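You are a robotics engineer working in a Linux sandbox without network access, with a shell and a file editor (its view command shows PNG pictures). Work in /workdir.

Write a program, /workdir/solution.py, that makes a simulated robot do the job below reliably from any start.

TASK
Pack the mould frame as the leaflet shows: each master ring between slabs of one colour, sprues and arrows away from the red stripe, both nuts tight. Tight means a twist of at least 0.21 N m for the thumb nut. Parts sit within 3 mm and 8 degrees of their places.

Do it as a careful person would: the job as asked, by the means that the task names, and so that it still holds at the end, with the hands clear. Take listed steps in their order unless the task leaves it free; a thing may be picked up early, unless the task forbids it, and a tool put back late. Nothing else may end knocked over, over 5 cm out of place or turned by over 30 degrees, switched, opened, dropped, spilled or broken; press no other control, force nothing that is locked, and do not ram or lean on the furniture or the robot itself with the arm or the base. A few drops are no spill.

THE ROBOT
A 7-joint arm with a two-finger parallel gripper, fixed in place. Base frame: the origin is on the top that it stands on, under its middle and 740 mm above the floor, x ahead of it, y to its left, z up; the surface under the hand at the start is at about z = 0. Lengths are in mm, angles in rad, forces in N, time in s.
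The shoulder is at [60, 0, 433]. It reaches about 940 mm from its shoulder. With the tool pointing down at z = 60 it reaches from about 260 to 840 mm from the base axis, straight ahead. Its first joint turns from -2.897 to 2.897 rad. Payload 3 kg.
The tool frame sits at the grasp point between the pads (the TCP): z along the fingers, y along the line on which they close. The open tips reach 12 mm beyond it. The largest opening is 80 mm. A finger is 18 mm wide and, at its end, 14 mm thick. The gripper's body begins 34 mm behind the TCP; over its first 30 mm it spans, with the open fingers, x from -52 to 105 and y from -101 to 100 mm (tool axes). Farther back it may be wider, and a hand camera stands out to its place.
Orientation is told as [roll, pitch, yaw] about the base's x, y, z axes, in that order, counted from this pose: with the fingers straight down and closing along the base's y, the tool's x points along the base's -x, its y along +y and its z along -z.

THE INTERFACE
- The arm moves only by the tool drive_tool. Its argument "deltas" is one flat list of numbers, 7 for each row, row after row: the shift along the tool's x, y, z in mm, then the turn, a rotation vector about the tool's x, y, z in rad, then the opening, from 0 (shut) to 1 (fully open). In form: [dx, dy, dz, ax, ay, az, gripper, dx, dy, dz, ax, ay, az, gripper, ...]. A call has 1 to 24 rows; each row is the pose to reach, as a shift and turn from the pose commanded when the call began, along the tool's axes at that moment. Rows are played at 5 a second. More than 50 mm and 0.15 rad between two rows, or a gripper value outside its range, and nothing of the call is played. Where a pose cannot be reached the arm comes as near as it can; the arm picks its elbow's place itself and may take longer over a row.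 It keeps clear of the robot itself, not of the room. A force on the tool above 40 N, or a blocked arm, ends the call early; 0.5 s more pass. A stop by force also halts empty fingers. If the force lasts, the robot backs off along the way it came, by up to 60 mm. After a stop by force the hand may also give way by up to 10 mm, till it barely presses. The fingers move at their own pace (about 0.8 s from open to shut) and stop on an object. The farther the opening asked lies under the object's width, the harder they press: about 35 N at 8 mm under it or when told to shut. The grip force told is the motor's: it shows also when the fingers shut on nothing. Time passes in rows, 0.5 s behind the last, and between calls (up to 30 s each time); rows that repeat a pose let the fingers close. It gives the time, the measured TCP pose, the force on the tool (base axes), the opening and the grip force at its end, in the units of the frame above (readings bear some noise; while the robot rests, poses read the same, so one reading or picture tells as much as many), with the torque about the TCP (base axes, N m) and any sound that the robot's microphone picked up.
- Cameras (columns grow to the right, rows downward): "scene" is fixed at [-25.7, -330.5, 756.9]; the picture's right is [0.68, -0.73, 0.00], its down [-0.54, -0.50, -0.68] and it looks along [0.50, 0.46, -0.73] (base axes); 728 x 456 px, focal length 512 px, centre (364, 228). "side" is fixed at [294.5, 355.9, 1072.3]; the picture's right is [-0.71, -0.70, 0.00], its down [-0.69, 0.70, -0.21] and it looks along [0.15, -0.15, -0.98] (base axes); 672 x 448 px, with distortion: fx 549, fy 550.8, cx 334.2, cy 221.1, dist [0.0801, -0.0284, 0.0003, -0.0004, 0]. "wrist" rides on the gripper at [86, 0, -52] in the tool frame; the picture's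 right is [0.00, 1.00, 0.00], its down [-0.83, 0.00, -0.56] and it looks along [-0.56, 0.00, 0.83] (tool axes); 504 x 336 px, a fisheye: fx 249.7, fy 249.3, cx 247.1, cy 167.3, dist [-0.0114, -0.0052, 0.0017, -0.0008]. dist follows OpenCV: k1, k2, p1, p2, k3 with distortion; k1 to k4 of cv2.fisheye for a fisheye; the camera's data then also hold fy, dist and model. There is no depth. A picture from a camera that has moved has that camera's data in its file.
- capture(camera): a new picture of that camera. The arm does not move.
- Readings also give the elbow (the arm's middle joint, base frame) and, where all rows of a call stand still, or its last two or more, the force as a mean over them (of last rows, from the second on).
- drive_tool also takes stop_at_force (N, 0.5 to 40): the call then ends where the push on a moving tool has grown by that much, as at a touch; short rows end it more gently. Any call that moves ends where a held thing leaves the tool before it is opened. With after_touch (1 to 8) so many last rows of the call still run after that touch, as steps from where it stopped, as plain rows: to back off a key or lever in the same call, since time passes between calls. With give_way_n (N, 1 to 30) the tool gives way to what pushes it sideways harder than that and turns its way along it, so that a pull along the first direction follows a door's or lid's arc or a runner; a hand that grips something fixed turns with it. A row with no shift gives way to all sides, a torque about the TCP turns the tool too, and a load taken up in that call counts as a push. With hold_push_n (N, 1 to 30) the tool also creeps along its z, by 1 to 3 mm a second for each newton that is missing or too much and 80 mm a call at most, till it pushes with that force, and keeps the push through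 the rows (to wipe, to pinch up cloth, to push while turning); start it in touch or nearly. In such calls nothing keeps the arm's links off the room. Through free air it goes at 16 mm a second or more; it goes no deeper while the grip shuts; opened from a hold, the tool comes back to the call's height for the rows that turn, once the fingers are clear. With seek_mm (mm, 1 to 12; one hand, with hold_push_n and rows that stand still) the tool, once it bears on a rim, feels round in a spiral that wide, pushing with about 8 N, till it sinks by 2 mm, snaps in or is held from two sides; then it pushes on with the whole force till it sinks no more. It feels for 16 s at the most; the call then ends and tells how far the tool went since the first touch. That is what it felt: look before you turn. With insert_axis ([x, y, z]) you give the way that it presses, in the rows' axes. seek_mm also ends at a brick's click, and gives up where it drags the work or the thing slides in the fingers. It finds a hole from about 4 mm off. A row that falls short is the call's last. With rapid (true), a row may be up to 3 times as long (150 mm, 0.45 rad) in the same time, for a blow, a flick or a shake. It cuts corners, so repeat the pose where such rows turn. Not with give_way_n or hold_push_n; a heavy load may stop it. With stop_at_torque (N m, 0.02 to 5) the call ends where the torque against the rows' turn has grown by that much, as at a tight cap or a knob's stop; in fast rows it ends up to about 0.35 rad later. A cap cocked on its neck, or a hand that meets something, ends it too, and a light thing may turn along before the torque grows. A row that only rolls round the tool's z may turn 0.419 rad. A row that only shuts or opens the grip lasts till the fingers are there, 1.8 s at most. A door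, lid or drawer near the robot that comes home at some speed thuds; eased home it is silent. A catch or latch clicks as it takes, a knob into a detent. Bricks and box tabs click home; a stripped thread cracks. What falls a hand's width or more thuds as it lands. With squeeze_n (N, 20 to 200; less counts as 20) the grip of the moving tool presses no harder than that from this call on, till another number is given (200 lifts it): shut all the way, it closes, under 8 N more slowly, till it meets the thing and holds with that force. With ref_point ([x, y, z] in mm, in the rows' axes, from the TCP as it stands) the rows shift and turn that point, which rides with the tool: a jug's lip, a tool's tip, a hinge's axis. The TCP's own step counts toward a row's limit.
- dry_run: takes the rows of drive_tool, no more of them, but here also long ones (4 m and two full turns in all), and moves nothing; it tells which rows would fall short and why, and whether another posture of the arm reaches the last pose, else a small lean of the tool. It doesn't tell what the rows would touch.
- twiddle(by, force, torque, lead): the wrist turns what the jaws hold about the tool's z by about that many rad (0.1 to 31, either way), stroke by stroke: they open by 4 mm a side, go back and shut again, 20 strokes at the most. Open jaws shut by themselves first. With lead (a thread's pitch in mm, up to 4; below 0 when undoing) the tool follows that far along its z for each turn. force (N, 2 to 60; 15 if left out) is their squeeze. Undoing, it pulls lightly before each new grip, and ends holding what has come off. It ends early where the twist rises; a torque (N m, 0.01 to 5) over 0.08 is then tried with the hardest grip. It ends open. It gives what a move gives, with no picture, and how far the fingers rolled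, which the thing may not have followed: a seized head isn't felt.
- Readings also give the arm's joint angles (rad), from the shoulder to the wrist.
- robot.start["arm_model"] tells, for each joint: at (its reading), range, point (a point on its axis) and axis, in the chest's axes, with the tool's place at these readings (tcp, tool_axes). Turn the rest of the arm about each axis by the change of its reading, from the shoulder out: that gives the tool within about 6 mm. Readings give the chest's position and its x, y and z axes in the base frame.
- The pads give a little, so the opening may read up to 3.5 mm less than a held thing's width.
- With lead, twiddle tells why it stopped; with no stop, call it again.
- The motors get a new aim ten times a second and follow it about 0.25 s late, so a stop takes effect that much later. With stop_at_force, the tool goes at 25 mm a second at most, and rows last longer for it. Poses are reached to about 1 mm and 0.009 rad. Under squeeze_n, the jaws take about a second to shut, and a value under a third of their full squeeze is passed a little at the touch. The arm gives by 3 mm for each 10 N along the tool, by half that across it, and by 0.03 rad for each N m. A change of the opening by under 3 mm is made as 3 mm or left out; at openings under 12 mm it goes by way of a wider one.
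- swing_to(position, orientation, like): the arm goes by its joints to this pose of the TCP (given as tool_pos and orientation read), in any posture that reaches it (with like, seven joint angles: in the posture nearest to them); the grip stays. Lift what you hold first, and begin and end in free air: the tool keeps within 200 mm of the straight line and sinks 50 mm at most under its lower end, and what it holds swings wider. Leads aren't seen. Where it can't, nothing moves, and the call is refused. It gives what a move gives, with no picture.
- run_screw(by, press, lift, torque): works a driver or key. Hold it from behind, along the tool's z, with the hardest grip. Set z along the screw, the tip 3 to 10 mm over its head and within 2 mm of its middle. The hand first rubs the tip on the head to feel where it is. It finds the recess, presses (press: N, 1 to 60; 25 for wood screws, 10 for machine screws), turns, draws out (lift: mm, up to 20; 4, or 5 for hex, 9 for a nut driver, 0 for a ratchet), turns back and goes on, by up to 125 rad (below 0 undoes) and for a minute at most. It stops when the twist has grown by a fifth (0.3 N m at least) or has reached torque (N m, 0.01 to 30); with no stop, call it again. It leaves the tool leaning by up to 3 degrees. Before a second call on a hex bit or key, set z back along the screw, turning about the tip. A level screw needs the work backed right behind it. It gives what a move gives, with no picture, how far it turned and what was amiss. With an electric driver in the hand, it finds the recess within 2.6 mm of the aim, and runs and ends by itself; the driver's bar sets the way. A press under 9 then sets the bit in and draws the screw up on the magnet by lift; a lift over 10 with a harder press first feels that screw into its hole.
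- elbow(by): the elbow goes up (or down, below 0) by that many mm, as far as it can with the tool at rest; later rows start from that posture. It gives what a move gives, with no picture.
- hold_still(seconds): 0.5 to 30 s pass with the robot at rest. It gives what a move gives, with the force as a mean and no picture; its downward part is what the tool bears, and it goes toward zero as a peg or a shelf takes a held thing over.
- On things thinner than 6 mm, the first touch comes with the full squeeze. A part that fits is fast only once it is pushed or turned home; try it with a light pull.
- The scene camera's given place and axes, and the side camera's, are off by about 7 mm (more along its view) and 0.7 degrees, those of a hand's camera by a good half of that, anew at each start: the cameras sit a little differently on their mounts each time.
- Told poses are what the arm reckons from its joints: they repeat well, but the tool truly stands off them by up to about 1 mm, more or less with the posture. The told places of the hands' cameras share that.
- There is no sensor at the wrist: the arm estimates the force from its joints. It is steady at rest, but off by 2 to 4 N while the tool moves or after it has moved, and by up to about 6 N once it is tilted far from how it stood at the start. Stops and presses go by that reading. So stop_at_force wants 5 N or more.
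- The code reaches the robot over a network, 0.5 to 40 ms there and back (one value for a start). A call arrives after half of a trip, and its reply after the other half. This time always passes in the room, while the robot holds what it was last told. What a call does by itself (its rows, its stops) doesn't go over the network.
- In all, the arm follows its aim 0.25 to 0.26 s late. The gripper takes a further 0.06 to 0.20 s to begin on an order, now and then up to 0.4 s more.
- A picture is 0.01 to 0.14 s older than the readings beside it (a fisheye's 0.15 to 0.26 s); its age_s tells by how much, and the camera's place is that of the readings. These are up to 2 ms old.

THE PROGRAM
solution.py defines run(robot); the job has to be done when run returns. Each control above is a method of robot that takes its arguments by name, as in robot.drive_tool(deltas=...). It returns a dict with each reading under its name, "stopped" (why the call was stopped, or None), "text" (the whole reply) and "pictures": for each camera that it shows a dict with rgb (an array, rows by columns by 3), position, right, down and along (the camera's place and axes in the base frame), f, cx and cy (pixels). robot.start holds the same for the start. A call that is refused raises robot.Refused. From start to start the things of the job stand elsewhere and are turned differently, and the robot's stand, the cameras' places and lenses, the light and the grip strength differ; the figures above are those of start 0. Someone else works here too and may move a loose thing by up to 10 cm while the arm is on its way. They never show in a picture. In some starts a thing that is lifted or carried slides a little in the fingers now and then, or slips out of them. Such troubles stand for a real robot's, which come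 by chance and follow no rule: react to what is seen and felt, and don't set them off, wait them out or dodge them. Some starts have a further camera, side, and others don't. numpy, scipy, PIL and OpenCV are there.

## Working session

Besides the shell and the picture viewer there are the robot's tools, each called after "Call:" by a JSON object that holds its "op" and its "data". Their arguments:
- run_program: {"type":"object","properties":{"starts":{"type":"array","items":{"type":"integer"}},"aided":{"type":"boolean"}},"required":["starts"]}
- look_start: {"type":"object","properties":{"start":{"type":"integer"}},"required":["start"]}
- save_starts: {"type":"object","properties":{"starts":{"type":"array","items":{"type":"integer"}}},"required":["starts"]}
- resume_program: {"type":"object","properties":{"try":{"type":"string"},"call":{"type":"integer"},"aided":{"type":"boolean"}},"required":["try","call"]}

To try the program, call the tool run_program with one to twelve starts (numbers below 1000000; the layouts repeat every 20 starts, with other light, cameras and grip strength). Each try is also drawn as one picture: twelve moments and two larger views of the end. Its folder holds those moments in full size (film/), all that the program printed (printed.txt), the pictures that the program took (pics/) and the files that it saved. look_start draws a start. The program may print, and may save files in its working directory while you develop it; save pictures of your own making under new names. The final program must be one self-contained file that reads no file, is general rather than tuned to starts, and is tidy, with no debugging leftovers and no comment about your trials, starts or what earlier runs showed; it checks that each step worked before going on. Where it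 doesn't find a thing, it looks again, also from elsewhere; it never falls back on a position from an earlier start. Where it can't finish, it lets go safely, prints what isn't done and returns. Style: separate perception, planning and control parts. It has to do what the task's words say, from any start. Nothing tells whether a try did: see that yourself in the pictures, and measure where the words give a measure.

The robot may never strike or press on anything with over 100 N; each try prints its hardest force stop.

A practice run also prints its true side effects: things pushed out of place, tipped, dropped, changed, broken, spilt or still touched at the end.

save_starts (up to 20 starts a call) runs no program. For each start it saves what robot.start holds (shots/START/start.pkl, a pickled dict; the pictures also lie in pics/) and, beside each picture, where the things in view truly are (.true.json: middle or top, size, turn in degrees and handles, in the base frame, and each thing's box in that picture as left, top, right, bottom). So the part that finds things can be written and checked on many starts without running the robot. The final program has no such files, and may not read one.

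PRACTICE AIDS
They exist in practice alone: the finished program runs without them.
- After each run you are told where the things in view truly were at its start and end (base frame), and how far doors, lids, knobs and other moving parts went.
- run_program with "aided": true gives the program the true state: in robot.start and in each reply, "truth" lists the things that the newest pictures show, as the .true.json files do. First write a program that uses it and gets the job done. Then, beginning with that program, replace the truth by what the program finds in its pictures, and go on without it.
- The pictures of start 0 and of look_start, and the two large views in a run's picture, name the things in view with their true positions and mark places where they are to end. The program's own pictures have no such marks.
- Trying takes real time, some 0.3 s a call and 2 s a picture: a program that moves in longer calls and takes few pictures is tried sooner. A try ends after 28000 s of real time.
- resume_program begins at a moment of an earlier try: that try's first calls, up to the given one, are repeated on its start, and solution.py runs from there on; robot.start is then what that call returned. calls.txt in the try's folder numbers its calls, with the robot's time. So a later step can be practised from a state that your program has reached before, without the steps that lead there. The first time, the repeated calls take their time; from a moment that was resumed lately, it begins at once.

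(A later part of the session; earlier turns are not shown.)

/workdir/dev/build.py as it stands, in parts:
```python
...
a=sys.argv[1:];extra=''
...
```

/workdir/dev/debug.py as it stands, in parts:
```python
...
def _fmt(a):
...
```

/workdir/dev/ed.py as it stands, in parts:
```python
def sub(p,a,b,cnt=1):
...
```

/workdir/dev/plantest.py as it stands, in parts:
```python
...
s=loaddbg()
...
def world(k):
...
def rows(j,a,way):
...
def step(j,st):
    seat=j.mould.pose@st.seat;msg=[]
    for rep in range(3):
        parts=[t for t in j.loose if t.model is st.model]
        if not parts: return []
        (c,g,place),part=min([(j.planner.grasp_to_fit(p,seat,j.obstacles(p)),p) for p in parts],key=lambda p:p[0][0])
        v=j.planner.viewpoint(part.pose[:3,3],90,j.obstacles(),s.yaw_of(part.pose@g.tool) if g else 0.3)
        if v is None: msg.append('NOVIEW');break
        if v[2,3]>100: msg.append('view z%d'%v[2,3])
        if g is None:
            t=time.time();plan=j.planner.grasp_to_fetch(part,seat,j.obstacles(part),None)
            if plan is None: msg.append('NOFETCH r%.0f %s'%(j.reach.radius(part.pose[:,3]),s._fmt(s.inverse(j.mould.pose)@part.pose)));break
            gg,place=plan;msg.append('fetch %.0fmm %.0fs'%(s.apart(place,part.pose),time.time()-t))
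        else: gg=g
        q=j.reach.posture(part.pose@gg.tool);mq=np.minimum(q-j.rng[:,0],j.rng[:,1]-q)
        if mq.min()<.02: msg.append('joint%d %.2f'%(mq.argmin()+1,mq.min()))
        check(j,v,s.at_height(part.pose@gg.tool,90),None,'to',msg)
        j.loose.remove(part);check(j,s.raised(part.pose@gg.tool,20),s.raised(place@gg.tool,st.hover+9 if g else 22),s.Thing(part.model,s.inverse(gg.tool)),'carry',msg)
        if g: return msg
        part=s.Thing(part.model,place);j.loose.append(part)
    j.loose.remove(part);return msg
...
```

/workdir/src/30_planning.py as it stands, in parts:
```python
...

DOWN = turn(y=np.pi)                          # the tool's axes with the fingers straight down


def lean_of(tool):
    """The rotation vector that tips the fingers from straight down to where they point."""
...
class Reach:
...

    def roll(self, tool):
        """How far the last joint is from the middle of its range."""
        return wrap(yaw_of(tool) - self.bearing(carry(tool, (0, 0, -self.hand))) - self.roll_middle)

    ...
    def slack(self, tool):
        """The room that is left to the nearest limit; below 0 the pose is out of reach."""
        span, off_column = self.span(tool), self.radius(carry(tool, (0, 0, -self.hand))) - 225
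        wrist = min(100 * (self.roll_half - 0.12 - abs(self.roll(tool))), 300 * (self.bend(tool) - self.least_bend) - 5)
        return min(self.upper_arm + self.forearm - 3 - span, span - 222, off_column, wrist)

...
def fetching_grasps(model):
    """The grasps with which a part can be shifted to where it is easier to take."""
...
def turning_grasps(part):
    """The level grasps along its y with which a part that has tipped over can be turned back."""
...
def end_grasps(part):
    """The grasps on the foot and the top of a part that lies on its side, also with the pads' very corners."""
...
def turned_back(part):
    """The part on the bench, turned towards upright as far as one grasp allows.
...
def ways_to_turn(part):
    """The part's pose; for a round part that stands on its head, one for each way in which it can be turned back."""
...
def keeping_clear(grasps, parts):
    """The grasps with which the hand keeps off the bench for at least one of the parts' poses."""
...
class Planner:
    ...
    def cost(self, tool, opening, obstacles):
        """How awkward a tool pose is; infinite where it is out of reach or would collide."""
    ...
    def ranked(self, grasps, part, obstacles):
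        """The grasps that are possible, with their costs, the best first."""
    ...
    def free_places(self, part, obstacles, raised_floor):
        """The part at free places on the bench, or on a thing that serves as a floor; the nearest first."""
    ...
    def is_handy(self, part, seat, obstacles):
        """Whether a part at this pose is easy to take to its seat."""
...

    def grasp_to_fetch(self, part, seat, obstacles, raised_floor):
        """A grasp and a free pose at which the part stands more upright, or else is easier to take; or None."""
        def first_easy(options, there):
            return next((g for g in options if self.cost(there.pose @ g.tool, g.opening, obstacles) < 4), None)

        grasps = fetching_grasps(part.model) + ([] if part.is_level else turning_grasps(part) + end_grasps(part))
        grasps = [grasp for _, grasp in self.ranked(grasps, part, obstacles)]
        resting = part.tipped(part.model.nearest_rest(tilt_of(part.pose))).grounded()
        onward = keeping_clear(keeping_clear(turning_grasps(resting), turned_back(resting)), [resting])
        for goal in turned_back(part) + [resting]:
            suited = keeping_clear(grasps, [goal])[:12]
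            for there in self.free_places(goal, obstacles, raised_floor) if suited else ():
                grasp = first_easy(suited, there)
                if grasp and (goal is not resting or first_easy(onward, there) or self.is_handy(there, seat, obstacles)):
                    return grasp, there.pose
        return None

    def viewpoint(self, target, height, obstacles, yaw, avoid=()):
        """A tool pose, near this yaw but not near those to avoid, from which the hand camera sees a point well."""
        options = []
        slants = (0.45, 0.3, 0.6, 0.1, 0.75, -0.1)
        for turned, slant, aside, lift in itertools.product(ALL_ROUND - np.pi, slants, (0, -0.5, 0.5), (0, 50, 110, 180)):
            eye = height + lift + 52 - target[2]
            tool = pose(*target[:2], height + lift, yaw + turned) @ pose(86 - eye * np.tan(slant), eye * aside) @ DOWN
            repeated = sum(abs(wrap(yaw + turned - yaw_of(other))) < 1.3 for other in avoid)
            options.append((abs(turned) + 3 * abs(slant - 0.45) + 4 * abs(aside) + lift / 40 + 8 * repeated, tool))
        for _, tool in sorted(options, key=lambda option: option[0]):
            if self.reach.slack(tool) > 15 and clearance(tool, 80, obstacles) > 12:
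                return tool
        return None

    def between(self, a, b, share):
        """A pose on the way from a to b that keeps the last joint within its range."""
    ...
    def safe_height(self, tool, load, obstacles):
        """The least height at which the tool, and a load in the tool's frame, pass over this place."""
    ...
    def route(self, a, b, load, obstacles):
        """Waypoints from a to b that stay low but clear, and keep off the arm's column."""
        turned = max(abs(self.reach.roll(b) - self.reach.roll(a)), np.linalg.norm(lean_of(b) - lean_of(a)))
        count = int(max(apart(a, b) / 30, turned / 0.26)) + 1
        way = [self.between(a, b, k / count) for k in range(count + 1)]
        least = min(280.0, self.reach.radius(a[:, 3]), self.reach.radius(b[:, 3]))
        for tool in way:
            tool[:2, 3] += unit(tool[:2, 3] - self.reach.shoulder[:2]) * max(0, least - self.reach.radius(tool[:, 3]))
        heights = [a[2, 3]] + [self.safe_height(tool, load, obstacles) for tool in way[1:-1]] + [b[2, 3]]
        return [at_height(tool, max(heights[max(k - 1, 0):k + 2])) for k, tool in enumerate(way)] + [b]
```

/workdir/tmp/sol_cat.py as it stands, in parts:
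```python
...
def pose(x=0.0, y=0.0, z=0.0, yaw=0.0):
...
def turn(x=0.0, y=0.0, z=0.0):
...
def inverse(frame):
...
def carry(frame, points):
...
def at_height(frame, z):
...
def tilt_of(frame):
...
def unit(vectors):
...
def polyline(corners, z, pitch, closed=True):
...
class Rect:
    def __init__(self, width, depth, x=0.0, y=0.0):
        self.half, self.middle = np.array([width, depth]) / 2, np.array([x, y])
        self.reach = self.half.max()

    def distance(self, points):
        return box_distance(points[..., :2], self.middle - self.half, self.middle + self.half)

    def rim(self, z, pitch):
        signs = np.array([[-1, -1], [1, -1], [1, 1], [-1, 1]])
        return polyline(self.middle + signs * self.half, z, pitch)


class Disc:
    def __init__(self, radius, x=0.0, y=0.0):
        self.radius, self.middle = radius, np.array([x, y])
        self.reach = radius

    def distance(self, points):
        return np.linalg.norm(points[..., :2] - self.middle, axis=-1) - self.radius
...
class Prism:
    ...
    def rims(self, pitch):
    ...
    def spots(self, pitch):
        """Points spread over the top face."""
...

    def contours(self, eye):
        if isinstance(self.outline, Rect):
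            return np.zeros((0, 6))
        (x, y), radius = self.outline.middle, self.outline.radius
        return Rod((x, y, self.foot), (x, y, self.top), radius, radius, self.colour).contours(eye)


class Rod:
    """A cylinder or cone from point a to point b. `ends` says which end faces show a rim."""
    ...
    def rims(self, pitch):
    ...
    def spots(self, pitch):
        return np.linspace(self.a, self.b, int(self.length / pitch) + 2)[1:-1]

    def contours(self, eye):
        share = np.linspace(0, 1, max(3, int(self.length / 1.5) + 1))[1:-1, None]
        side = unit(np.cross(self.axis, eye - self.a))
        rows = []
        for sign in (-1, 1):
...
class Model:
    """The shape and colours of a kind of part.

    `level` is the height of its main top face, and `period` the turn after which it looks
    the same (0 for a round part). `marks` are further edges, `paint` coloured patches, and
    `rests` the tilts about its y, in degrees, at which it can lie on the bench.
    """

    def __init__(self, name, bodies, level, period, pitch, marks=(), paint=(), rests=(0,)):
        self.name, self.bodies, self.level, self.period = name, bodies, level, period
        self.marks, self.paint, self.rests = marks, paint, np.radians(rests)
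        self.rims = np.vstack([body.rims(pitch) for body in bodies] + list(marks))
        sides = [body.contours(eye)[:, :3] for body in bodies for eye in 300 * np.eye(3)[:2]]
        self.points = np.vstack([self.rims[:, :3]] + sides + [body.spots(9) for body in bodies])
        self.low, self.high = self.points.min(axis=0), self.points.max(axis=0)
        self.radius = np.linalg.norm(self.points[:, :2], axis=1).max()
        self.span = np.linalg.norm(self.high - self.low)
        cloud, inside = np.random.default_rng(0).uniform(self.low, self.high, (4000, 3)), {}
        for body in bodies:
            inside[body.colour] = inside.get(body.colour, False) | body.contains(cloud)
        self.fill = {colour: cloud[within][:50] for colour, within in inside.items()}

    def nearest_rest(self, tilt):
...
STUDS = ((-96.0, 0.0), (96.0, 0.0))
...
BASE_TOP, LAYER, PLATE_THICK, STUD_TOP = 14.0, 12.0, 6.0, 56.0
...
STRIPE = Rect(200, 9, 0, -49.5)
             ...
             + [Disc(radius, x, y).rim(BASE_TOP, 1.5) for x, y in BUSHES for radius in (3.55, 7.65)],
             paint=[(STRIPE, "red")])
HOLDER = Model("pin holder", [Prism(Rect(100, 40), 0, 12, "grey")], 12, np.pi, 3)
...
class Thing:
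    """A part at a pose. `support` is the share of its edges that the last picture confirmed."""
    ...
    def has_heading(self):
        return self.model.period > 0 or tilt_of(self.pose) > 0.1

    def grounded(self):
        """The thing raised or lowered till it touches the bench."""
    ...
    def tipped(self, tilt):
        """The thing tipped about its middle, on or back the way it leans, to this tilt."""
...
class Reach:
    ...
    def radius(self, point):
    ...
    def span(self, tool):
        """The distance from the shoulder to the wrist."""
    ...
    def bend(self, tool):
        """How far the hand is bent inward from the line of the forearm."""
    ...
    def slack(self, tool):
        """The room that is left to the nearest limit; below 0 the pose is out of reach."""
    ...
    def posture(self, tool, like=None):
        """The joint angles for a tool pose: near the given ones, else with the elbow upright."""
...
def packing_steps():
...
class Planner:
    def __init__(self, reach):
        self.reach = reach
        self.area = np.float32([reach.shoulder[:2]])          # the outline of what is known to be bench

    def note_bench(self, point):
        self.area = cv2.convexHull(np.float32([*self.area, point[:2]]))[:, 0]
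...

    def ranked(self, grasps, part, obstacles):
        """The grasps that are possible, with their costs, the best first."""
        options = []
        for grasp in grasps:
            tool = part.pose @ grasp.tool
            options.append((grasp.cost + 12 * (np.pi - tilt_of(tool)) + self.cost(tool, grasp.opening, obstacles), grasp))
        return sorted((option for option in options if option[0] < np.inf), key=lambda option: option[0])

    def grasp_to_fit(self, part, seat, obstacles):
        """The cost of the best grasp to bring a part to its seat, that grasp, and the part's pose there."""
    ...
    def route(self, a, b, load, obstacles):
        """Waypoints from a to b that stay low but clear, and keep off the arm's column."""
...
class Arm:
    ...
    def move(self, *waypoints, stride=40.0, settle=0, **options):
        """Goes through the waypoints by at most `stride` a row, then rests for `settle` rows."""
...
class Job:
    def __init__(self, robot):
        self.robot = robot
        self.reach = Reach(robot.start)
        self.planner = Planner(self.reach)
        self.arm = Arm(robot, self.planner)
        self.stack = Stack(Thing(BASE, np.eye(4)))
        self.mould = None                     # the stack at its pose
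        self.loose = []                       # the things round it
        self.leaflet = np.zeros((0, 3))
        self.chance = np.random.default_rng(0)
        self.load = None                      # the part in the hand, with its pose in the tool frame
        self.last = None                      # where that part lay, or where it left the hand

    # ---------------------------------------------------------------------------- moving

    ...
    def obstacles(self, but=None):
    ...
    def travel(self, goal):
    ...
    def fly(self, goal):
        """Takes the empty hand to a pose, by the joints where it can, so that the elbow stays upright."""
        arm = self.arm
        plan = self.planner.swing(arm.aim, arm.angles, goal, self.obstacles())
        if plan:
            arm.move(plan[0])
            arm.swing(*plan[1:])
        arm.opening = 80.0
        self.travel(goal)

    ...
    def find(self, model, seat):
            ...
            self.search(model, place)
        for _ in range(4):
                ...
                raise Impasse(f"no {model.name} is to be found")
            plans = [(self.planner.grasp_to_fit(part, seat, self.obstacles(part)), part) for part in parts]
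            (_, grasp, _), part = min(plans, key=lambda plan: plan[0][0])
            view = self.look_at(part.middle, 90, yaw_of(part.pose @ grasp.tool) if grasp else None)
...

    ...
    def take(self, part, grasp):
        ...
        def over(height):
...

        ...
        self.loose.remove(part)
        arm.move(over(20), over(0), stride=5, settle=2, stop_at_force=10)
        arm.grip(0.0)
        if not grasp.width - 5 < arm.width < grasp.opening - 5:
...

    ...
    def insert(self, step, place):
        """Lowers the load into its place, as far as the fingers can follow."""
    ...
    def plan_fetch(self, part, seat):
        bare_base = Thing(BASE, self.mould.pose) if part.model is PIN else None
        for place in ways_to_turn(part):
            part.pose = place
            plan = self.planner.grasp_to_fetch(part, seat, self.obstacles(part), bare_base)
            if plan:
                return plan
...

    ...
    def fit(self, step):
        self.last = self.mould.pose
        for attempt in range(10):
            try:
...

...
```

View /workdir/tmp/a.png

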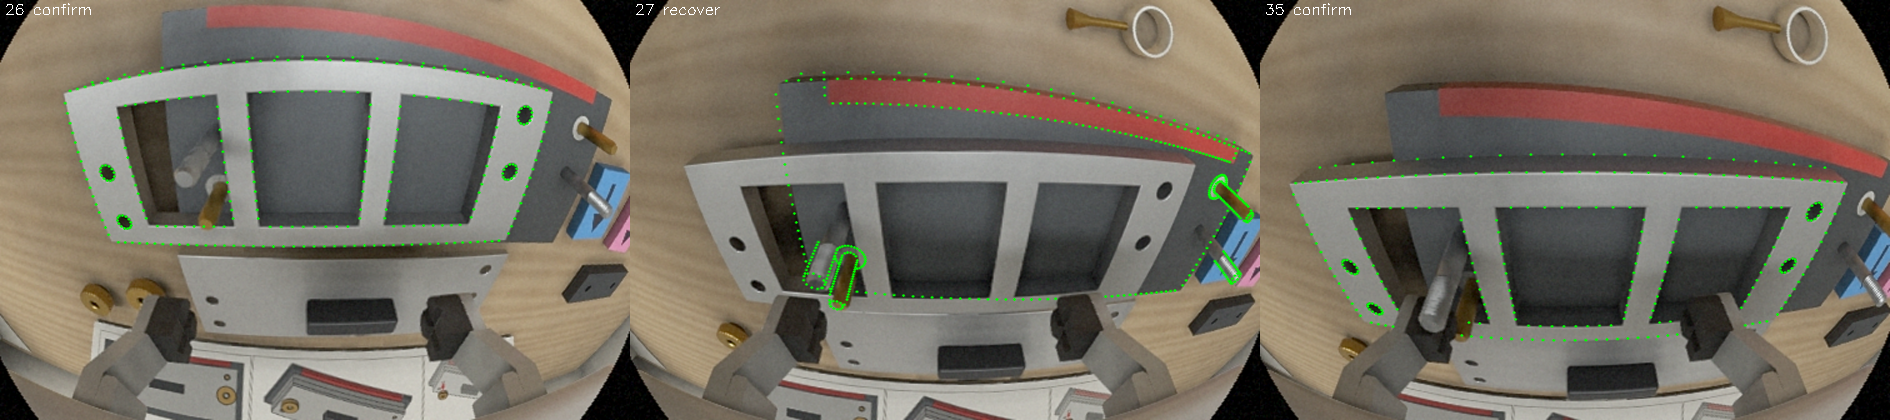

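```bash
cd /workdir && awk '$1>=850 && $1<=864 || $1>=899 && $1<=906 || $1>=975 && $1<=988' runs/030_start7/log.txt | grep -v "survey\|strays" | cut -c1-260; echo; awk '$1>=520 && $1<=535' runs/030_start13/log.txt | grep -v "survey\|strays"| cut -c1-220
```

```text
850 1250s NUT [(-116.0, 51.0)] [(-57.0, 44.0)] [(-147.0, 44.0)] 31.00
855 1255s placed [0.56 0.60 -0.34|1 -1 0] 0.62 0.91 #183
855 1255s == step 15 thumb nut real 1200
858 1260s confirm thumb nut [-0.28 -0.90 0.00|-0 0 -125] 0.51 0.90 #184
858 1260s fetch [-0.02 0.00 2.00|-0 2 0] [464.5 -316.8 16.0|yaw 81.3 tilt 179.9] [590.5 -370.8 16.0|yaw 81.3 tilt 179.9] tools [464.5 -316.8 14.0|yaw 81.3 tilt 180.0] [590.5 -370.8 14.0|yaw 81.3 tilt 180.0]
861 1274s confirm thumb nut [-1.6 -0.4 0.0|yaw -24.9 tilt 0.0] 0.43 0.71 #185
862 1276s !! drive_tool stopped in row 7: the force on the tool changed by as much as was asked; the commanded pose now lies on the row's line, as far along as the tool got
862 1276s FAIL stopped in row 7: the force on the tool changed by as much as was asked; the commanded pose now lies on the row's line, as far along as the tool got
863 1276s recover 39.80 [465.4 -315.2 26.5|yaw 106.2 tilt 179.7] #186
901 1348s confirm thumb nut [-0.11 -0.42 0.00|-0 0 -37] 0.49 0.94 #203
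901 1348s fetch [7.00 -0.00 1.34|-0 -51 -0] [457.9 -323.5 16.0|yaw 56.2 tilt 179.9] [457.9 -143.5 16.0|yaw 56.2 tilt 179.9] tools [454.1 -329.3 14.7|yaw 56.2 tilt 177.0] [454.1 -149.3 14.7|yaw 56.2 tilt 177.0]
904 1362s confirm thumb nut [-0.66 0.35 0.00|0 -0 268] 0.46 0.75 #204
905 1364s !! drive_tool stopped in row 6: the force on the tool changed by as much as was asked; the commanded pose now lies on the row's line, as far along as the tool got
905 1364s FAIL stopped in row 6: the force on the tool changed by as much as was asked; the commanded pose now lies on the row's line, as far along as the tool got
906 1364s recover 40.10 [453.3 -327.1 26.2|yaw 41.1 tilt 176.9] #205
979 1478s stray thumb nut [278.1 -360.4 16.0|yaw 78.2 tilt 179.9] 0.63 0.65 0.66 0.99 #224
979 1478s stray thumb nut [278.1 -360.4 16.0|yaw 78.2 tilt 179.9] 0.63 0.65 0.66 0.99 #225
979 1478s stray thumb nut [278.1 -360.4 16.0|yaw 78.2 tilt 179.9] 0.63 0.65 0.66 0.99 #226
982 1490s confirm thumb nut [0.04 -0.05 -0.00|0 0 14] 0.61 0.93 #230
982 1490s fetch [1.2 0.0 -0.9|yaw -180.0 tilt 27.1] [278.1 -360.4 16.0|yaw 77.4 tilt 179.9] [276.5 -278.0 18.1|yaw 77.4 tilt 103.9] tools [277.9 -361.6 16.9|yaw -102.6 tilt 153.0] [276.2 -279.1 17.1|yaw -102.6 tilt 131.0]
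985 1497s confirm thumb nut [0.6 -0.1 -0.0|yaw -24.9 tilt 0.0] 0.46 0.71 #231
986 1498s !! drive_tool out of reach, approached as far as the arm can: row 3 (row 3: joint 6 at its end (1 is at the shoulder); short by 3.0 mm and 0.122 rad)
986 1498s FAIL a pose is out of reach
987 1498s recover 40.10 [278.7 -362.5 40.7|yaw -90.7 tilt 153.9] #232

525 757s placed [0.41 0.29 0.01|-3 3 -2] 0.89 0.92 #110
525 757s == step 10 pink cover real 574
528 762s confirm pink cover [('pink cover', '[-0.13 0.48 0.00|0 0 -7]', '0.96', '0.92')] #111
528 762s grasp 12.33 [0.0 0.0 16.0|yaw 180.0 tilt 180.0]
531 767s confirm pink cover [0.24 0.54 0.00|0 0 3] 0.84 0.77 #112
532 769s !! drive_tool stopped in row 7: the force on the tool changed by as much as was asked; the commanded pose now lies on the row's line, as far along as the tool got
532 769s FAIL stopped in row 7: the force on the tool changed by as much as was asked; the commanded pose now lies on the row's line, as far along as the tool got
533 769s recover 70.80 [740.9 280.8 25.8|yaw 43.5 tilt 179.5] #113
```

```bash
cd /workdir && python3 dev/show.py 30_13 111 112 113 && grep -E "^(53[0-4]) " runs/030_start13/replies.txt | cut -c1-260; awk '$1>=533 && $1<=560' runs/030_start13/log.txt | grep -v "survey\|strays"| cut -c1-160
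```

```text
530 drive_tool {'stop_at_force': 12} rows 13 t 766.6 p [738.5, 279.9, 40.8] o [0.002, 0.003, 0.761] F [1.4, 0.2, 0.6] M [-0.13, 0.2, -0.07] g 70.8 0.0 q [0.377, 1.196, 0.019, 1.194, -0.026, 0.756, -0.358] | mean force: [1.39, 0.27, 0.54]
532 drive_tool {'stop_at_force': 10} rows 8 t 768.6 p [740.9, 280.8, 25.8] o [-0.009, -0.002, 0.76] F [2.1, 0.4, 2.3] M [0.0, 0.12, -0.05] g 70.8 0.0 q [0.382, 1.239, 0.016, 1.154, -0.031, 0.744, -0.351] | stopped in row 7: the force on the tool changed by as 
534 drive_tool {} rows 2 t 769.6 p [740.5, 280.7, 55.9] o [-0.005, -0.002, 0.759] F [2.0, -0.7, -1.5] M [-0.05, 0.21, 0.04] g 70.8 0.0 q [0.379, 1.161, 0.017, 1.22, -0.031, 0.757, -0.351] | 
533 769s recover 70.80 [740.9 280.8 25.8|yaw 43.5 tilt 179.5] #113
544 784s stray pink cover [739.0 280.5 0.0|yaw -136.1 tilt 0.0] 0.97 0.98 0.73 0.92 #114
544 784s stray pink cover [739.0 280.5 0.0|yaw -136.1 tilt 0.0] 0.97 0.98 0.73 0.92 #115
544 784s stray pink cover [739.0 280.5 0.0|yaw -136.1 tilt 0.0] 0.97 0.98 0.73 0.92 #116
547 800s confirm pink cover [('pink cover', '[0.34 0.22 0.00|-0 -0 -3]', '0.97', '0.92')] #120
547 800s grasp 9.91 [0.0 0.0 16.0|yaw 180.0 tilt 180.0]
550 805s confirm pink cover [0.20 0.00 0.00|0 0 -0] 0.78 0.78 #121
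553 808s shut 58.20 [0.17 -0.21 0.43|0 -2 3] 0.92 #122
555 812s DROP 9 19 [-100.99 5.96 65.84|2 2 -9]
555 812s FAIL dropped
556 812s recover 0.00 [609.2 184.9 82.3|yaw 44.4 tilt 179.9] #123
```

View /workdir/tmp/a.png

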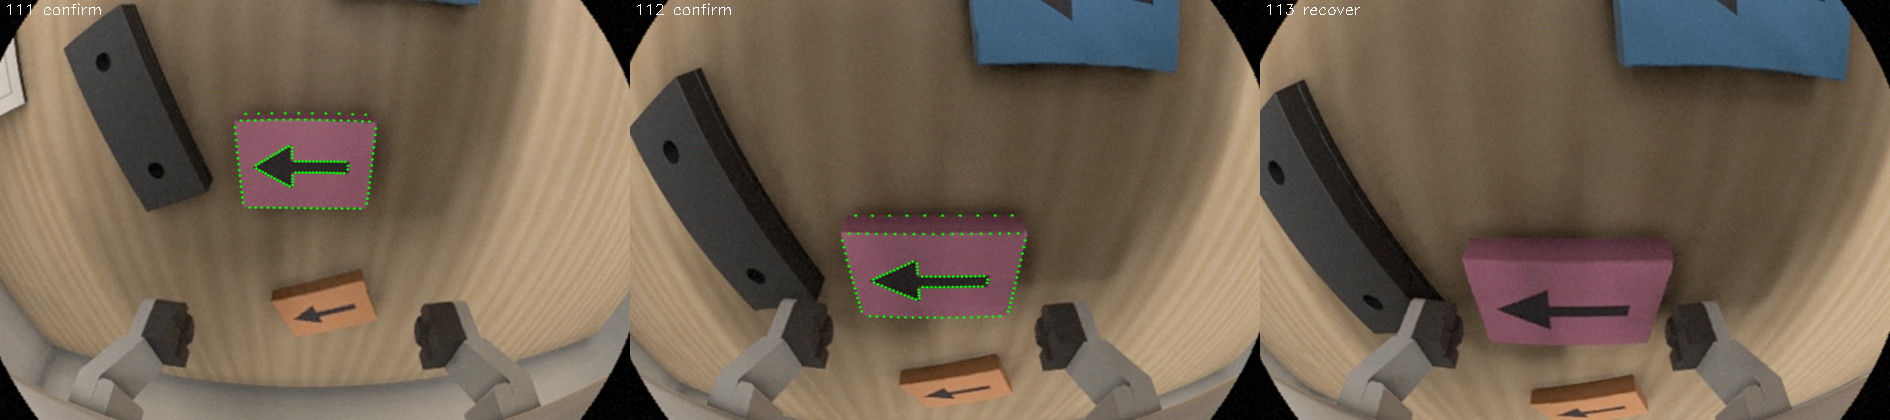

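```bash
cd /workdir && cat dev/ed.py && cat > tmp/e1.py <<'EOF'
import sys;sys.path.insert(0,'dev')
from ed import *
# corners and the studs' feet as obstacle points
sub(M,'''        self.reach = self.half.max()

''','''        self.reach = self.half.max()
        self.corners = self.middle + np.array([[-1, -1], [1, -1], [1, 1], [-1, 1]]) * self.half

''')
sub(M,'''        signs = np.array([[-1, -1], [1, -1], [1, 1], [-1, 1]])
        return polyline(self.middle + signs * self.half, z, pitch)
''','''        return polyline(self.corners, z, pitch)
''')
sub(M,'''        self.reach = radius

''','''        self.reach, self.corners = radius, np.zeros((0, 2))

''')
sub(M,'''    def contours(self, eye):
        if isinstance(self.outline, Rect):''','''    def crown(self):
        """A few points that mark the top."""
        return np.vstack([self.spots(9), np.insert(self.outline.corners, 2, self.top, axis=1)])

    def contours(self, eye):
        if isinstance(self.outline, Rect):''')
sub(M,'''        return np.linspace(self.a, self.b, int(self.length / pitch) + 2)[1:-1]

''','''        return np.linspace(self.a, self.b, int(self.length / pitch) + 2)[1:-1]

    def crown(self):
        return self.spots(9)

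''')
sub(M,'''    the same (0 for a round part). `marks` are further edges, `paint` coloured patches, and
    `rests` the tilts about its y, in degrees, at which it can lie on the bench.
    """

    def __init__(self, name, bodies, level, period, pitch, marks=(), paint=(), rests=(0,)):''','''    the same (0 for a round part). `marks` are further edges, `paint` coloured patches, `faint`
    bodies that hardly show, and `rests` the tilts about its y, in degrees, at which it can lie.
    """

    def __init__(self, name, bodies, level, period, pitch, marks=(), paint=(), faint=(), rests=(0,)):''')
sub(M,'''        sides = [body.contours(eye)[:, :3] for body in bodies for eye in 300 * np.eye(3)[:2]]
        self.points = np.vstack([self.rims[:, :3]] + sides + [body.spots(9) for body in bodies])''','''        sides = [body.contours(eye)[:, :3] for body in (*bodies, *faint) for eye in 300 * np.eye(3)[:2]]
        self.points = np.vstack([self.rims[:, :3]] + sides + [body.crown() for body in bodies])''')
sub(M,'''             paint=[(STRIPE, "red")])''','''             paint=[(STRIPE, "red")], faint=[Rod((x, y, BASE_TOP), (x, y, 37), 4, 4, "grey") for x, y in STUDS])''')
sub(P,'''self.model.period > 0 or tilt_of(self.pose) > 0.1''','''self.model.period > 0 or np.sin(tilt_of(self.pose)) > 0.1''')
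# turning before shifting
between(L,'''    def grasp_to_fetch(''','''    def viewpoint(''','''    def grasp_to_fetch(self, part, seat, obstacles, raised_floor, turning):
        """A grasp and a free pose at which the part is turned more upright, or else is easier to take; or None."""
        def first_easy(options, there):
            return next((g for g in options if self.cost(there.pose @ g.tool, g.opening, obstacles) < 4), None)

        resting = part.tipped(part.model.nearest_rest(tilt_of(part.pose))).grounded()
        goals = turned_back(part) if turning else [resting]
        grasps = fetching_grasps(part.model) + ([] if part.is_level else turning_grasps(part) + end_grasps(part))
        grasps = [grasp for _, grasp in self.ranked(keeping_clear(grasps, goals), part, obstacles)]
        onward = keeping_clear(keeping_clear(turning_grasps(resting), turned_back(resting)), [resting])
        for goal in goals:
            suited = keeping_clear(grasps, [goal])[:12]
            for there in self.free_places(goal, obstacles, raised_floor) if suited else ():
                grasp = first_easy(suited, there)
                if grasp and (turning or first_easy(onward, there) or self.is_handy(there, seat, obstacles)):
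                    return grasp, there.pose
        return None

''')
sub(J,'''        for place in ways_to_turn(part):
            part.pose = place
            plan = self.planner.grasp_to_fetch(part, seat, self.obstacles(part), bare_base)
''','''        for turning, place in itertools.product((True, False), ways_to_turn(part)):
            part.pose = place
            plan = self.planner.grasp_to_fetch(part, seat, self.obstacles(part), bare_base, turning)
''')
EOF
python3 tmp/e1.py && grep -n "def grasp_to_fetch" -A3 src/30_planning.py | head; grep -n "def viewpoint" src/30_planning.py; grep -n "grasp_to_fetch" dev/*.py tmp/dbg*.py
```

```text
def sub(p,a,b,cnt=1):
    s=open(p).read();assert a in s,(p,a);open(p,'w').write(s.replace(a,b) if cnt==0 else s.replace(a,b,cnt))
def between(p,a,b,new):
    s=open(p).read();i=s.index(a);j=s.index(b,i) if b else len(s);open(p,'w').write(s[:i]+new+s[j:])
H,M,P,L,C,J=['/workdir/src/'+n+'.py' for n in ('00_head','10_models','20_perception','30_planning','40_control','50_job')]
293:    def grasp_to_fetch(self, part, seat, obstacles, raised_floor, turning):
294-        """A grasp and a free pose at which the part is turned more upright, or else is easier to take; or None."""
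295-        def first_easy(options, there):
296-            return next((g for g in options if self.cost(there.pose @ g.tool, g.opening, obstacles) < 4), None)
311:    def viewpoint(self, target, height, obstacles, yaw, avoid=()):
dev/droptest.py:27:        plan=j.planner.grasp_to_fetch(part,seat,j.obstacles(),s.Thing(s.BASE,j.mould.pose) if m is s.PIN else None)
dev/plantest.py:36:            t=time.time();plan=j.planner.grasp_to_fetch(part,seat,j.obstacles(part),None)
```

```bash
cd /workdir && cat > tmp/e2.py <<'EOF'
import sys;sys.path.insert(0,'dev')
from ed import *
sub(L,'''        self.area = np.float32([reach.shoulder[:2]])          # the outline of what is known to be bench
''','''        self.area = np.float32([reach.shoulder[:2]])          # the outline of what is known to be bench
        self.barred = []                                      # tool poses on the way to which the hand met something
''')
sub(L,'''    def ranked(self, grasps, part, obstacles):
        """The grasps that are possible, with their costs, the best first."""
        options = []
        for grasp in grasps:
            tool = part.pose @ grasp.tool
            options.append((grasp.cost + 12 * (np.pi - tilt_of(tool)) + self.cost(tool, grasp.opening, obstacles), grasp))
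''','''    def is_barred(self, tool):
        changes = (inverse(tool) @ other for other in self.barred)
        return any(np.linalg.norm(c[:3, 3]) < 6 and abs(c[1, 1]) > 0.9 and c[2, 2] > 0.98 for c in changes)

    def ranked(self, grasps, part, obstacles):
        """The grasps that are possible, with their costs, the best first."""
        options = []
        for grasp in grasps:
            tool = part.pose @ grasp.tool
            cost = np.inf if self.is_barred(tool) else self.cost(tool, grasp.opening, obstacles)
            options.append((cost + grasp.cost + 12 * (np.pi - tilt_of(tool)), grasp))
''')
sub(J,'''        self.last = None                      # where that part lay, or where it left the hand
''','''        self.last = None                      # where that part lay, or where it left the hand
        self.strays_first = True              # whether parts that lie askew or on others are taken first
''')
sub(J,'''            plans = [(self.planner.grasp_to_fit(part, seat, self.obstacles(part)), part) for part in parts]
''','''            strays = [part for part in parts if self.strays_first and not (part.is_level and part.pose[2, 3] < 5)]
            plans = [(self.planner.grasp_to_fit(part, seat, self.obstacles(part)), part) for part in strays or parts]
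''')
sub(J,'''        arm = self.arm
        arm.opening, self.last = grasp.opening, part.pose
        self.travel(at_height(over(25), max(over(25)[2, 3], min(arm.aim[2, 3], 90))))
        arm.move(over(25), stride=5, settle=3, stop_at_force=12)
''','''        def feel_down(*heights):
            try:
                arm.move(*map(over, heights), stride=5, settle=3, stop_at_force=11)
            except Failure:
                self.planner.barred.append(over(0))
                raise

        arm = self.arm
        arm.opening, self.last = grasp.opening, part.pose
        self.travel(at_height(over(25), max(over(25)[2, 3], min(arm.aim[2, 3], 90))))
        feel_down(25)
''')
sub(J,'''        arm.move(over(20), over(0), stride=5, settle=2, stop_at_force=10)
''','''        feel_down(20, 0)
''')
sub(J,'''            if plan is None:
                self.loose.remove(part)
''','''            if plan is None:
                self.planner.barred, self.strays_first = [], False
                self.loose.remove(part)
''')
sub(J,'''        self.last = self.mould.pose
        for attempt in range(10):''','''        self.last, self.planner.barred, self.strays_first = self.mould.pose, [], True
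        for attempt in range(12):''')
EOF
python3 tmp/e2.py && sed -n 1,60p dev/droptest.py && sed -n 25,50p dev/plantest.py
```

```text
"""droptest.py seed n layouts: planner on dropped pins and nuts"""
from plantest import *
def top(j,t):
    h=0
    for o in j.known():
        for b in o.model.bodies:
            if (b.plan_distance(s.carry(s.inverse(o.pose),t.points))<0).any():
                if isinstance(b,s.Rod) or b.plan_distance(s.carry(s.inverse(o.pose),t.middle))>0: return None
                h=max(h,o.pose[2,3]+b.top)
    return h
for k in map(int,sys.argv[3:]):
  for n in range(int(sys.argv[2])):
    j=world(k);rng=np.random.default_rng([int(sys.argv[1]),k,n]);S=s.packing_steps();i=[0,1,0,1,14,15][n%6];st=S[i];m=st.model
    for q in S[:i]:
        j.stack.things.append(s.Thing(q.model,q.seat));L=[t for t in j.loose if t.model is q.model]
        if L: j.loose.remove(L[0])
    L=[t for t in j.loose if t.model is m]
    if not L: continue
    src=L[0];j.loose.remove(src);seat=j.mould.pose@st.seat
    while True:
        u=rng.random();p=src.pose[:2,3]*(1-u)+u*seat[:2,3]+rng.normal(0,15,2)
        part=s.Thing(m,s.pose(*p,0,rng.uniform(0,7))@s.turn(y=rng.choice(m.rests[1:]))).grounded();h=top(j,part)
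        if h is not None: part.pose=s.raised(part.pose,h);break
    msg=[];t=time.time()
    for rep in range(5):
        if part.is_level: break
        plan=j.planner.grasp_to_fetch(part,seat,j.obstacles(),s.Thing(s.BASE,j.mould.pose) if m is s.PIN else None)
        if plan is None: msg.append('NOFETCH r%.0f %s'%(j.reach.radius(part.pose[:,3]),s._fmt(s.inverse(j.mould.pose)@part.pose)));break
        g,place=plan;ln=lambda T:np.degrees(np.arcsin(T[2,0]))
        msg.append('%.0f>%.0f lean %.0f>%.0f d%.0f'%(np.degrees(s.tilt_of(part.pose)),np.degrees(s.tilt_of(place)),ln(part.pose@g.tool),ln(place@g.tool),s.apart(place,part.pose)))
        check(j,s.raised(part.pose@g.tool,20),s.raised(place@g.tool,22),s.Thing(m,s.inverse(g.tool)),'carry',msg)
        part=s.Thing(m,place);part=s.Thing(m,s.pose(*part.middle[:2])) if m is s.PIN and abs(place[2,2])>.9 else part.tipped(m.nearest_rest(s.tilt_of(place))).grounded()
    if part.is_level and j.planner.grasp_to_fit(part,seat,j.obstacles())[1] is None: msg.append('NOFIT')
    print(k,m.name[-3:],'h%d'%h,'%.0fs'%(time.time()-t),', '.join(msg),flush=True)
    if max(p[2,3] for p in W)>200: msg.append(f'{tag} high')
def step(j,st):
    seat=j.mould.pose@st.seat;msg=[]
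    for rep in range(3):
        parts=[t for t in j.loose if t.model is st.model]
        if not parts: return []
        (c,g,place),part=min([(j.planner.grasp_to_fit(p,seat,j.obstacles(p)),p) for p in parts],key=lambda p:p[0][0])
        v=j.planner.viewpoint(part.pose[:3,3],90,j.obstacles(),s.yaw_of(part.pose@g.tool) if g else 0.3)
        if v is None: msg.append('NOVIEW');break
        if v[2,3]>100: msg.append('view z%d'%v[2,3])
        if g is None:
            t=time.time();plan=j.planner.grasp_to_fetch(part,seat,j.obstacles(part),None)
            if plan is None: msg.append('NOFETCH r%.0f %s'%(j.reach.radius(part.pose[:,3]),s._fmt(s.inverse(j.mould.pose)@part.pose)));break
            gg,place=plan;msg.append('fetch %.0fmm %.0fs'%(s.apart(place,part.pose),time.time()-t))
        else: gg=g
        q=j.reach.posture(part.pose@gg.tool);mq=np.minimum(q-j.rng[:,0],j.rng[:,1]-q)
        if mq.min()<.02: msg.append('joint%d %.2f'%(mq.argmin()+1,mq.min()))
        check(j,v,s.at_height(part.pose@gg.tool,90),None,'to',msg)
        j.loose.remove(part);check(j,s.raised(part.pose@gg.tool,20),s.raised(place@gg.tool,st.hover+9 if g else 22),s.Thing(part.model,s.inverse(gg.tool)),'carry',msg)
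        if g: return msg
        part=s.Thing(part.model,place);j.loose.append(part)
    j.loose.remove(part);return msg
if __name__=='__main__':
  for k in map(int,sys.argv[2:]):
    j=world(k);out=[];rng=np.random.default_rng([int(sys.argv[1]),k]) if sys.argv[1]!='-' else None
    for st in s.packing_steps():
```

```bash
cd /workdir && sed -i 's/plan=j.planner.grasp_to_fetch(part,seat,j.obstacles(),s.Thing(s.BASE,j.mould.pose) if m is s.PIN else None)/plan=j.plan_fetch(part,seat)/' dev/droptest.py && sed -i 's/plan=j.planner.grasp_to_fetch(part,seat,j.obstacles(part),None)/plan=j.plan_fetch(part,seat)/' dev/plantest.py && python3 dev/build.py && cd dev && (timeout 560 python3 plantest.py - 0 1 2 3 4 5 6 7 8 9 > ../tmp/p1.txt 2>&1 & timeout 560 python3 plantest.py - 10 11 12 13 14 15 16 17 18 19 > ../tmp/p2.txt 2>&1; wait); cut -c1-220 ../tmp/p1.txt ../tmp/p2.txt; cat ../tmp/dbg2.py
```

```text
0 window frame: fetch 141mm 0s, to slack -5 | orange cover: fetch 65mm 0s
1 blue bed: fetch 127mm 1s | window frame: fetch 115mm 0s, to slack -17, carry slack -3 | orange cover: view z140, fetch 109mm 0s
2 window frame: fetch 115mm 0s | orange cover: fetch 57mm 1s
3 window frame: fetch 72mm 0s, to slack -8 | orange cover: fetch 72mm 0s
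4 window frame: fetch 130mm 0s | orange cover: fetch 74mm 1s
5 orange cover: view z140, fetch 90mm 0s
6 window frame: fetch 141mm 0s, to slack -3 | orange cover: view z140, fetch 97mm 0s
7 window frame: fetch 72mm 0s, to slack -11 | orange cover: fetch 74mm 1s
8 blue bed: fetch 90mm 1s | window frame: fetch 40mm 1s | orange cover: fetch 90mm 1s
9 window frame: to slack -2 | blue bed: fetch 51mm 1s | window frame: fetch 115mm 0s | orange cover: view z140, fetch 97mm 0s
10 blue bed: view z140, fetch 97mm 0s | window frame: fetch 80mm 0s, to slack -5 | orange cover: view z140, fetch 97mm 0s
11 window frame: fetch 105mm 0s, to slack -7 | orange cover: fetch 65mm 1s
12 window frame: fetch 102mm 0s, to slack -3 | orange cover: view z140, fetch 97mm 0s
13 window frame: fetch 92mm 0s | pink cover: fetch 18mm 2s | orange cover: view z140, fetch 97mm 0s
14 window frame: fetch 97mm 0s | orange cover: view z140, fetch 108mm 0s
15 blue bed: fetch 40mm 1s | window frame: fetch 141mm 0s | orange cover: view z140, fetch 90mm 0s
16 orange cover: view z140, fetch 97mm 0s
17 blue bed: fetch 51mm 1s | window frame: fetch 121mm 0s, to slack -3 | pink cover: fetch 18mm 4s | orange cover: view z140, fetch 127mm 0s
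18 blue bed: fetch 65mm 1s | window frame: fetch 130mm 0s | orange cover: view z140, fetch 90mm 0s
19 blue bed: fetch 131mm 1s | window frame: fetch 121mm 0s, to slack -12 | orange cover: fetch 54mm 1s
from dbg1 import *
import time,straytest as S
s=S.s
import dbg1;dbg1.s=s
for a in sys.argv[1:]:
    run,k,p=a.split(':');j=job(run,int(k))
    for q,V,old,last,known,leaf,_ in S.cases(run):
        if q!=int(p): continue
        part=s.find_stray(V,old.model,last,[],known,leaf,np.random.default_rng(0))[0];j.loose=known[len(j.stack.things):]+[part];O=j.obstacles(part);seat=j.mould.pose@s.packing_steps()[int(k)].seat
        t=time.time();f=j.planner.grasp_to_fit(part,seat,O)[1];r=j.plan_fetch(part,seat)
        print(a,s._fmt(part.pose),'fit',f is not None,'%.0fs'%(time.time()-t),r and (r[0].width,s._fmt(part.pose@r[0].tool),s._fmt(r[1]),s._fmt(r[1]@r[0].tool),round(s.clearance(part.pose@r[0].tool,r[0].opening,O),1)))
        if r is None:
            P=j.planner;print(s._fmt(s.inverse(j.mould.pose)@part.pose),part.pose)
            for G in (s.fetching_grasps(part.model),s.turning_grasps(part),s.end_grasps(part)):
                R=P.ranked(G,part,O);print(len(G),len(s.keeping_clear(G,[part])),len(R),len(s.keeping_clear([x for c,x in R],s.turned_back(part))),len(s.keeping_clear(s.keeping_clear(G,[part]),s.turned_back(part))),[(round(c,1),s._fmt(part.pose@x.tool)) for c,x in R[:2]])
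            print([t.pose for t in s.turned_back(part)])
```

```bash
cd /workdir && sed -n 1,25p dev/plantest.py; grep -h "out of reach" runs/02[5-9]_start*/log.txt runs/030*/log.txt | cut -c1-220 | sort | uniq | head; python3 tmp/dbg2.py 30_8:2:20 30_0:2:25 2>&1 | cut -c1-300
```

```text
"""plantest.py seed|- layouts... : planner on true layouts (seed: move things at random)"""
import sys,time;sys.path.insert(0,'/workdir/dev');sys.path.insert(0,'/workdir/tmp')
from util import *
from truth import truth
s=loaddbg()
class R: pass
def world(k):
    r=R();r.start=pickle.load(open(f'/workdir/shots/{k}/start.pkl','rb'));j=s.Job(r)
    b=(497,153,-135) if k in (0,1,6,9,15,18,19) else (459,-243,180) if k in (3,5,7,16) else (244,461,-90) if k==8 else (533,118,-135)
    j.mould=s.Thing(j.stack,s.pose(b[0],b[1],0,np.radians(b[2])))
    card=s.Prism(s.LEAFLET,0,1,'p');j.leaflet=s.carry(j.mould.pose@s.pose(*{1:(24,194),2:(43,191),8:(38,190),5:(8,193)}.get(k,(0,198)))@s.LEAFLET_LEAN,np.vstack([card.rims(5)[:,:3],card.spots(8)]))
    for t in truth(k):
        m=s._MODELS.get(t['name'].replace('rubber ',''))
        if m: j.loose.append(s.Thing(m,s.pose(*t['centre'][:2],4*(m is s.PIN),np.radians(t['yaw']))@s.pose(0,-12.7*(m is s.RING))))
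    P=s.alike(j.loose,s.PIN)
    if len(P)==2: j.loose.append(s.Thing(s.HOLDER,s.pose(*(P[0].pose[:2,3]+P[1].pose[:2,3])/2,0,s.yaw_of(P[0].pose))))
    [j.planner.note_bench(t.pose[:,3]) for t in j.loose];j.rng=np.array(r.start['arm_model']['range']);return j
def rows(j,a,way):
    out=[]
    for b in way: out+=[j.planner.between(a,b,x) for x in (.5,1)];a=b
    return out
def check(j,a,b,load,tag,msg):
    W=rows(j,a,j.planner.route(a,b,load,j.obstacles()));m=min(j.reach.slack(p) for p in W)
    if m<-2: msg.append(f'{tag} slack {m:.0f}')
    if max(p[2,3] for p in W)>200: msg.append(f'{tag} high')
315 448s !! drive_tool out of reach, approached as far as the arm can: row 6 (row 6: joint 6 at its end (1 is at the shoulder); short by 5.0 mm and 0.0 rad)
315 448s FAIL a pose is out of reach
334 480s !! drive_tool out of reach, approached as far as the arm can: row 6 (row 6: joint 6 at its end (1 is at the shoulder); short by 5.0 mm and 0.0 rad)
334 480s FAIL a pose is out of reach
353 512s !! drive_tool out of reach, approached as far as the arm can: row 6 (row 6: joint 6 at its end (1 is at the shoulder); short by 5.0 mm and 0.0 rad)
353 512s FAIL a pose is out of reach
372 545s !! drive_tool out of reach, approached as far as the arm can: row 6 (row 6: joint 6 at its end (1 is at the shoulder); short by 5.0 mm and 0.0 rad)
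372 545s FAIL a pose is out of reach
391 576s !! drive_tool out of reach, approached as far as the arm can: row 6 (row 6: joint 6 at its end (1 is at the shoulder); short by 5.0 mm and 0.0 rad)
391 576s FAIL a pose is out of reach
30_8:2:20 [252.9 404.2 14.0|yaw 94.4 tilt 0.0] fit False 2s (11.8, '[250.6 433.1 28.0|yaw -175.6 tilt 180.0]', '[270.9 206.2 0.0|yaw 94.4 tilt 0.0]', '[268.6 235.1 14.0|yaw -175.6 tilt 180.0]', np.float64(2.0))
30_0:2:25 [379.6 -19.7 21.5|yaw 50.6 tilt 11.2] fit False 1s (69.8, '[377.8 -21.9 36.0|yaw 140.6 tilt 167.6]', '[360.9 -56.6 0.0|yaw 50.6 tilt 0.0]', '[360.9 -56.6 14.7|yaw 140.6 tilt 175.0]', np.float64(30.0))
```

```bash
cd /workdir/dev && cat > ../tmp/t1.py <<'EOF'
import sys;sys.path.insert(0,'/workdir/dev')
import plantest as T
from plantest import *
def check(j,a,b,load,tag,msg):
    W=rows(j,a,j.planner.route(a,b,load,j.obstacles()));p=min(W,key=j.reach.slack);r=j.reach
    if r.slack(p)<-2:
        q=r.posture(p);mq=np.minimum(q-j.rng[:,0],j.rng[:,1]-q)
        print(tag,s._fmt(p),'span',round(r.span(p)-222),'col',round(r.radius(s.carry(p,(0,0,-r.hand)))-225),'bend',round(300*(r.bend(p)-r.least_bend)-5),'joint',mq.argmin()+1,mq.min().round(3))
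T.check=check
for k in (1,3,7,19):
    j=world(k)
    for st in s.packing_steps()[:10]:
        step(j,st);j.stack.things.append(s.Thing(st.model,st.seat))
EOF
python3 ../tmp/t1.py
```

```text
to [291.2 36.8 90.0|yaw 133.0 tilt 175.0] span -17 col 20 bend 87 joint 4 -0.023
carry [291.2 36.8 68.7|yaw 133.0 tilt 175.0] span -3 col 20 bend 65 joint 4 0.021
to [212.0 -175.0 90.0|yaw -90.0 tilt 170.0] span -8 col 35 bend 134 joint 4 0.007
to [306.9 -35.0 90.0|yaw 86.0 tilt 180.0] span -11 col 24 bend 71 joint 4 -0.004
to [262.0 29.0 90.0|yaw -44.0 tilt 160.0] span -12 col 29 bend 173 joint 4 -0.005
```

```bash
cd /workdir && cat > tmp/e3.py <<'EOF'
import sys;sys.path.insert(0,'dev')
from ed import *
sub(L,'''DOWN = turn(y=np.pi)                          # the tool's axes with the fingers straight down
''','''DOWN = turn(y=np.pi)                          # the tool's axes with the fingers straight down
FOLDED = 222.0                                # how near the wrist may come to the shoulder
''')
sub(L,'span - 222, off_column','span - FOLDED, off_column')
sub(L,'''    def roll(self, tool):''','''    def outward(self, tool, by):
        """The pose shifted away from the arm's column, if `by` is over 0."""
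        return pose(*unit(tool[:2, 3] - self.shoulder[:2]) * max(0, by)) @ tool

    def roll(self, tool):''')
between(L,'''        way = [self.between(a, b, k / count) for k in range(count + 1)]''',None,'''        way = [self.between(a, b, k / count) for k in range(count + 1)]
        least = min(280.0, reach.radius(a[:, 3]), reach.radius(b[:, 3]))
        way = [reach.outward(tool, least - reach.radius(tool[:, 3])) for tool in way]
        heights = [a[2, 3]] + [self.safe_height(tool, load, obstacles) for tool in way[1:-1]] + [b[2, 3]]
        way = [at_height(tool, max(heights[max(k - 1, 0):k + 2])) for k, tool in enumerate(way)]
        return [reach.outward(tool, 1.3 * (FOLDED - 5 - reach.span(tool))) for tool in way] + [b]


''')
sub(L,'''        turned = max(abs(self.reach.roll(b) - self.reach.roll(a)), np.linalg.norm(lean_of(b) - lean_of(a)))''','''        reach = self.reach
        turned = max(abs(reach.roll(b) - reach.roll(a)), np.linalg.norm(lean_of(b) - lean_of(a)))''')
sub(J,'''        self.travel(at_height(over(25), max(over(25)[2, 3], min(arm.aim[2, 3], 90))))''','''        self.travel(at_height(over(25), max(over(25)[2, 3], 72)))''')
EOF
python3 tmp/e3.py && sed -i 's/s.at_height(part.pose@gg.tool,90)/s.at_height(part.pose@gg.tool,72)/' dev/plantest.py && python3 dev/build.py && cd dev && python3 ../tmp/t1.py; tail -c 400 ../src/30_planning.py | cat -A | tail -5 | cut -c1-80; head -3 ../src/40_control.py
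```

```text
to [293.8 37.2 75.0|yaw 133.0 tilt 175.0] span -5 col 22 bend 73 joint 4 0.014
carry [291.2 36.8 68.7|yaw 133.0 tilt 175.0] span -3 col 20 bend 65 joint 4 0.021
to [262.0 29.0 75.0|yaw -44.0 tilt 160.0] span -3 col 29 bend 156 joint 4 0.022
        heights = [a[2, 3]] + [self.safe_height(tool, load, obstacles) for tool 
        way = [at_height(tool, max(heights[max(k - 1, 0):k + 2])) for k, tool in
        return [reach.outward(tool, 1.3 * (FOLDED - 5 - reach.span(tool))) for t
$
$
# ======================================================================================
# Control
# ======================================================================================
```

```bash
cd /workdir && sed -i 's/^_SEED=.*/_SEED=2;_PROB=dict(pin=.35,frame=.6,bed=.3,ring=.4,cover=.3,plate=.6,nut=.6)/' tmp/drop.py && python3 dev/build.py tmp/drop.py
```

```text
(no output)
```

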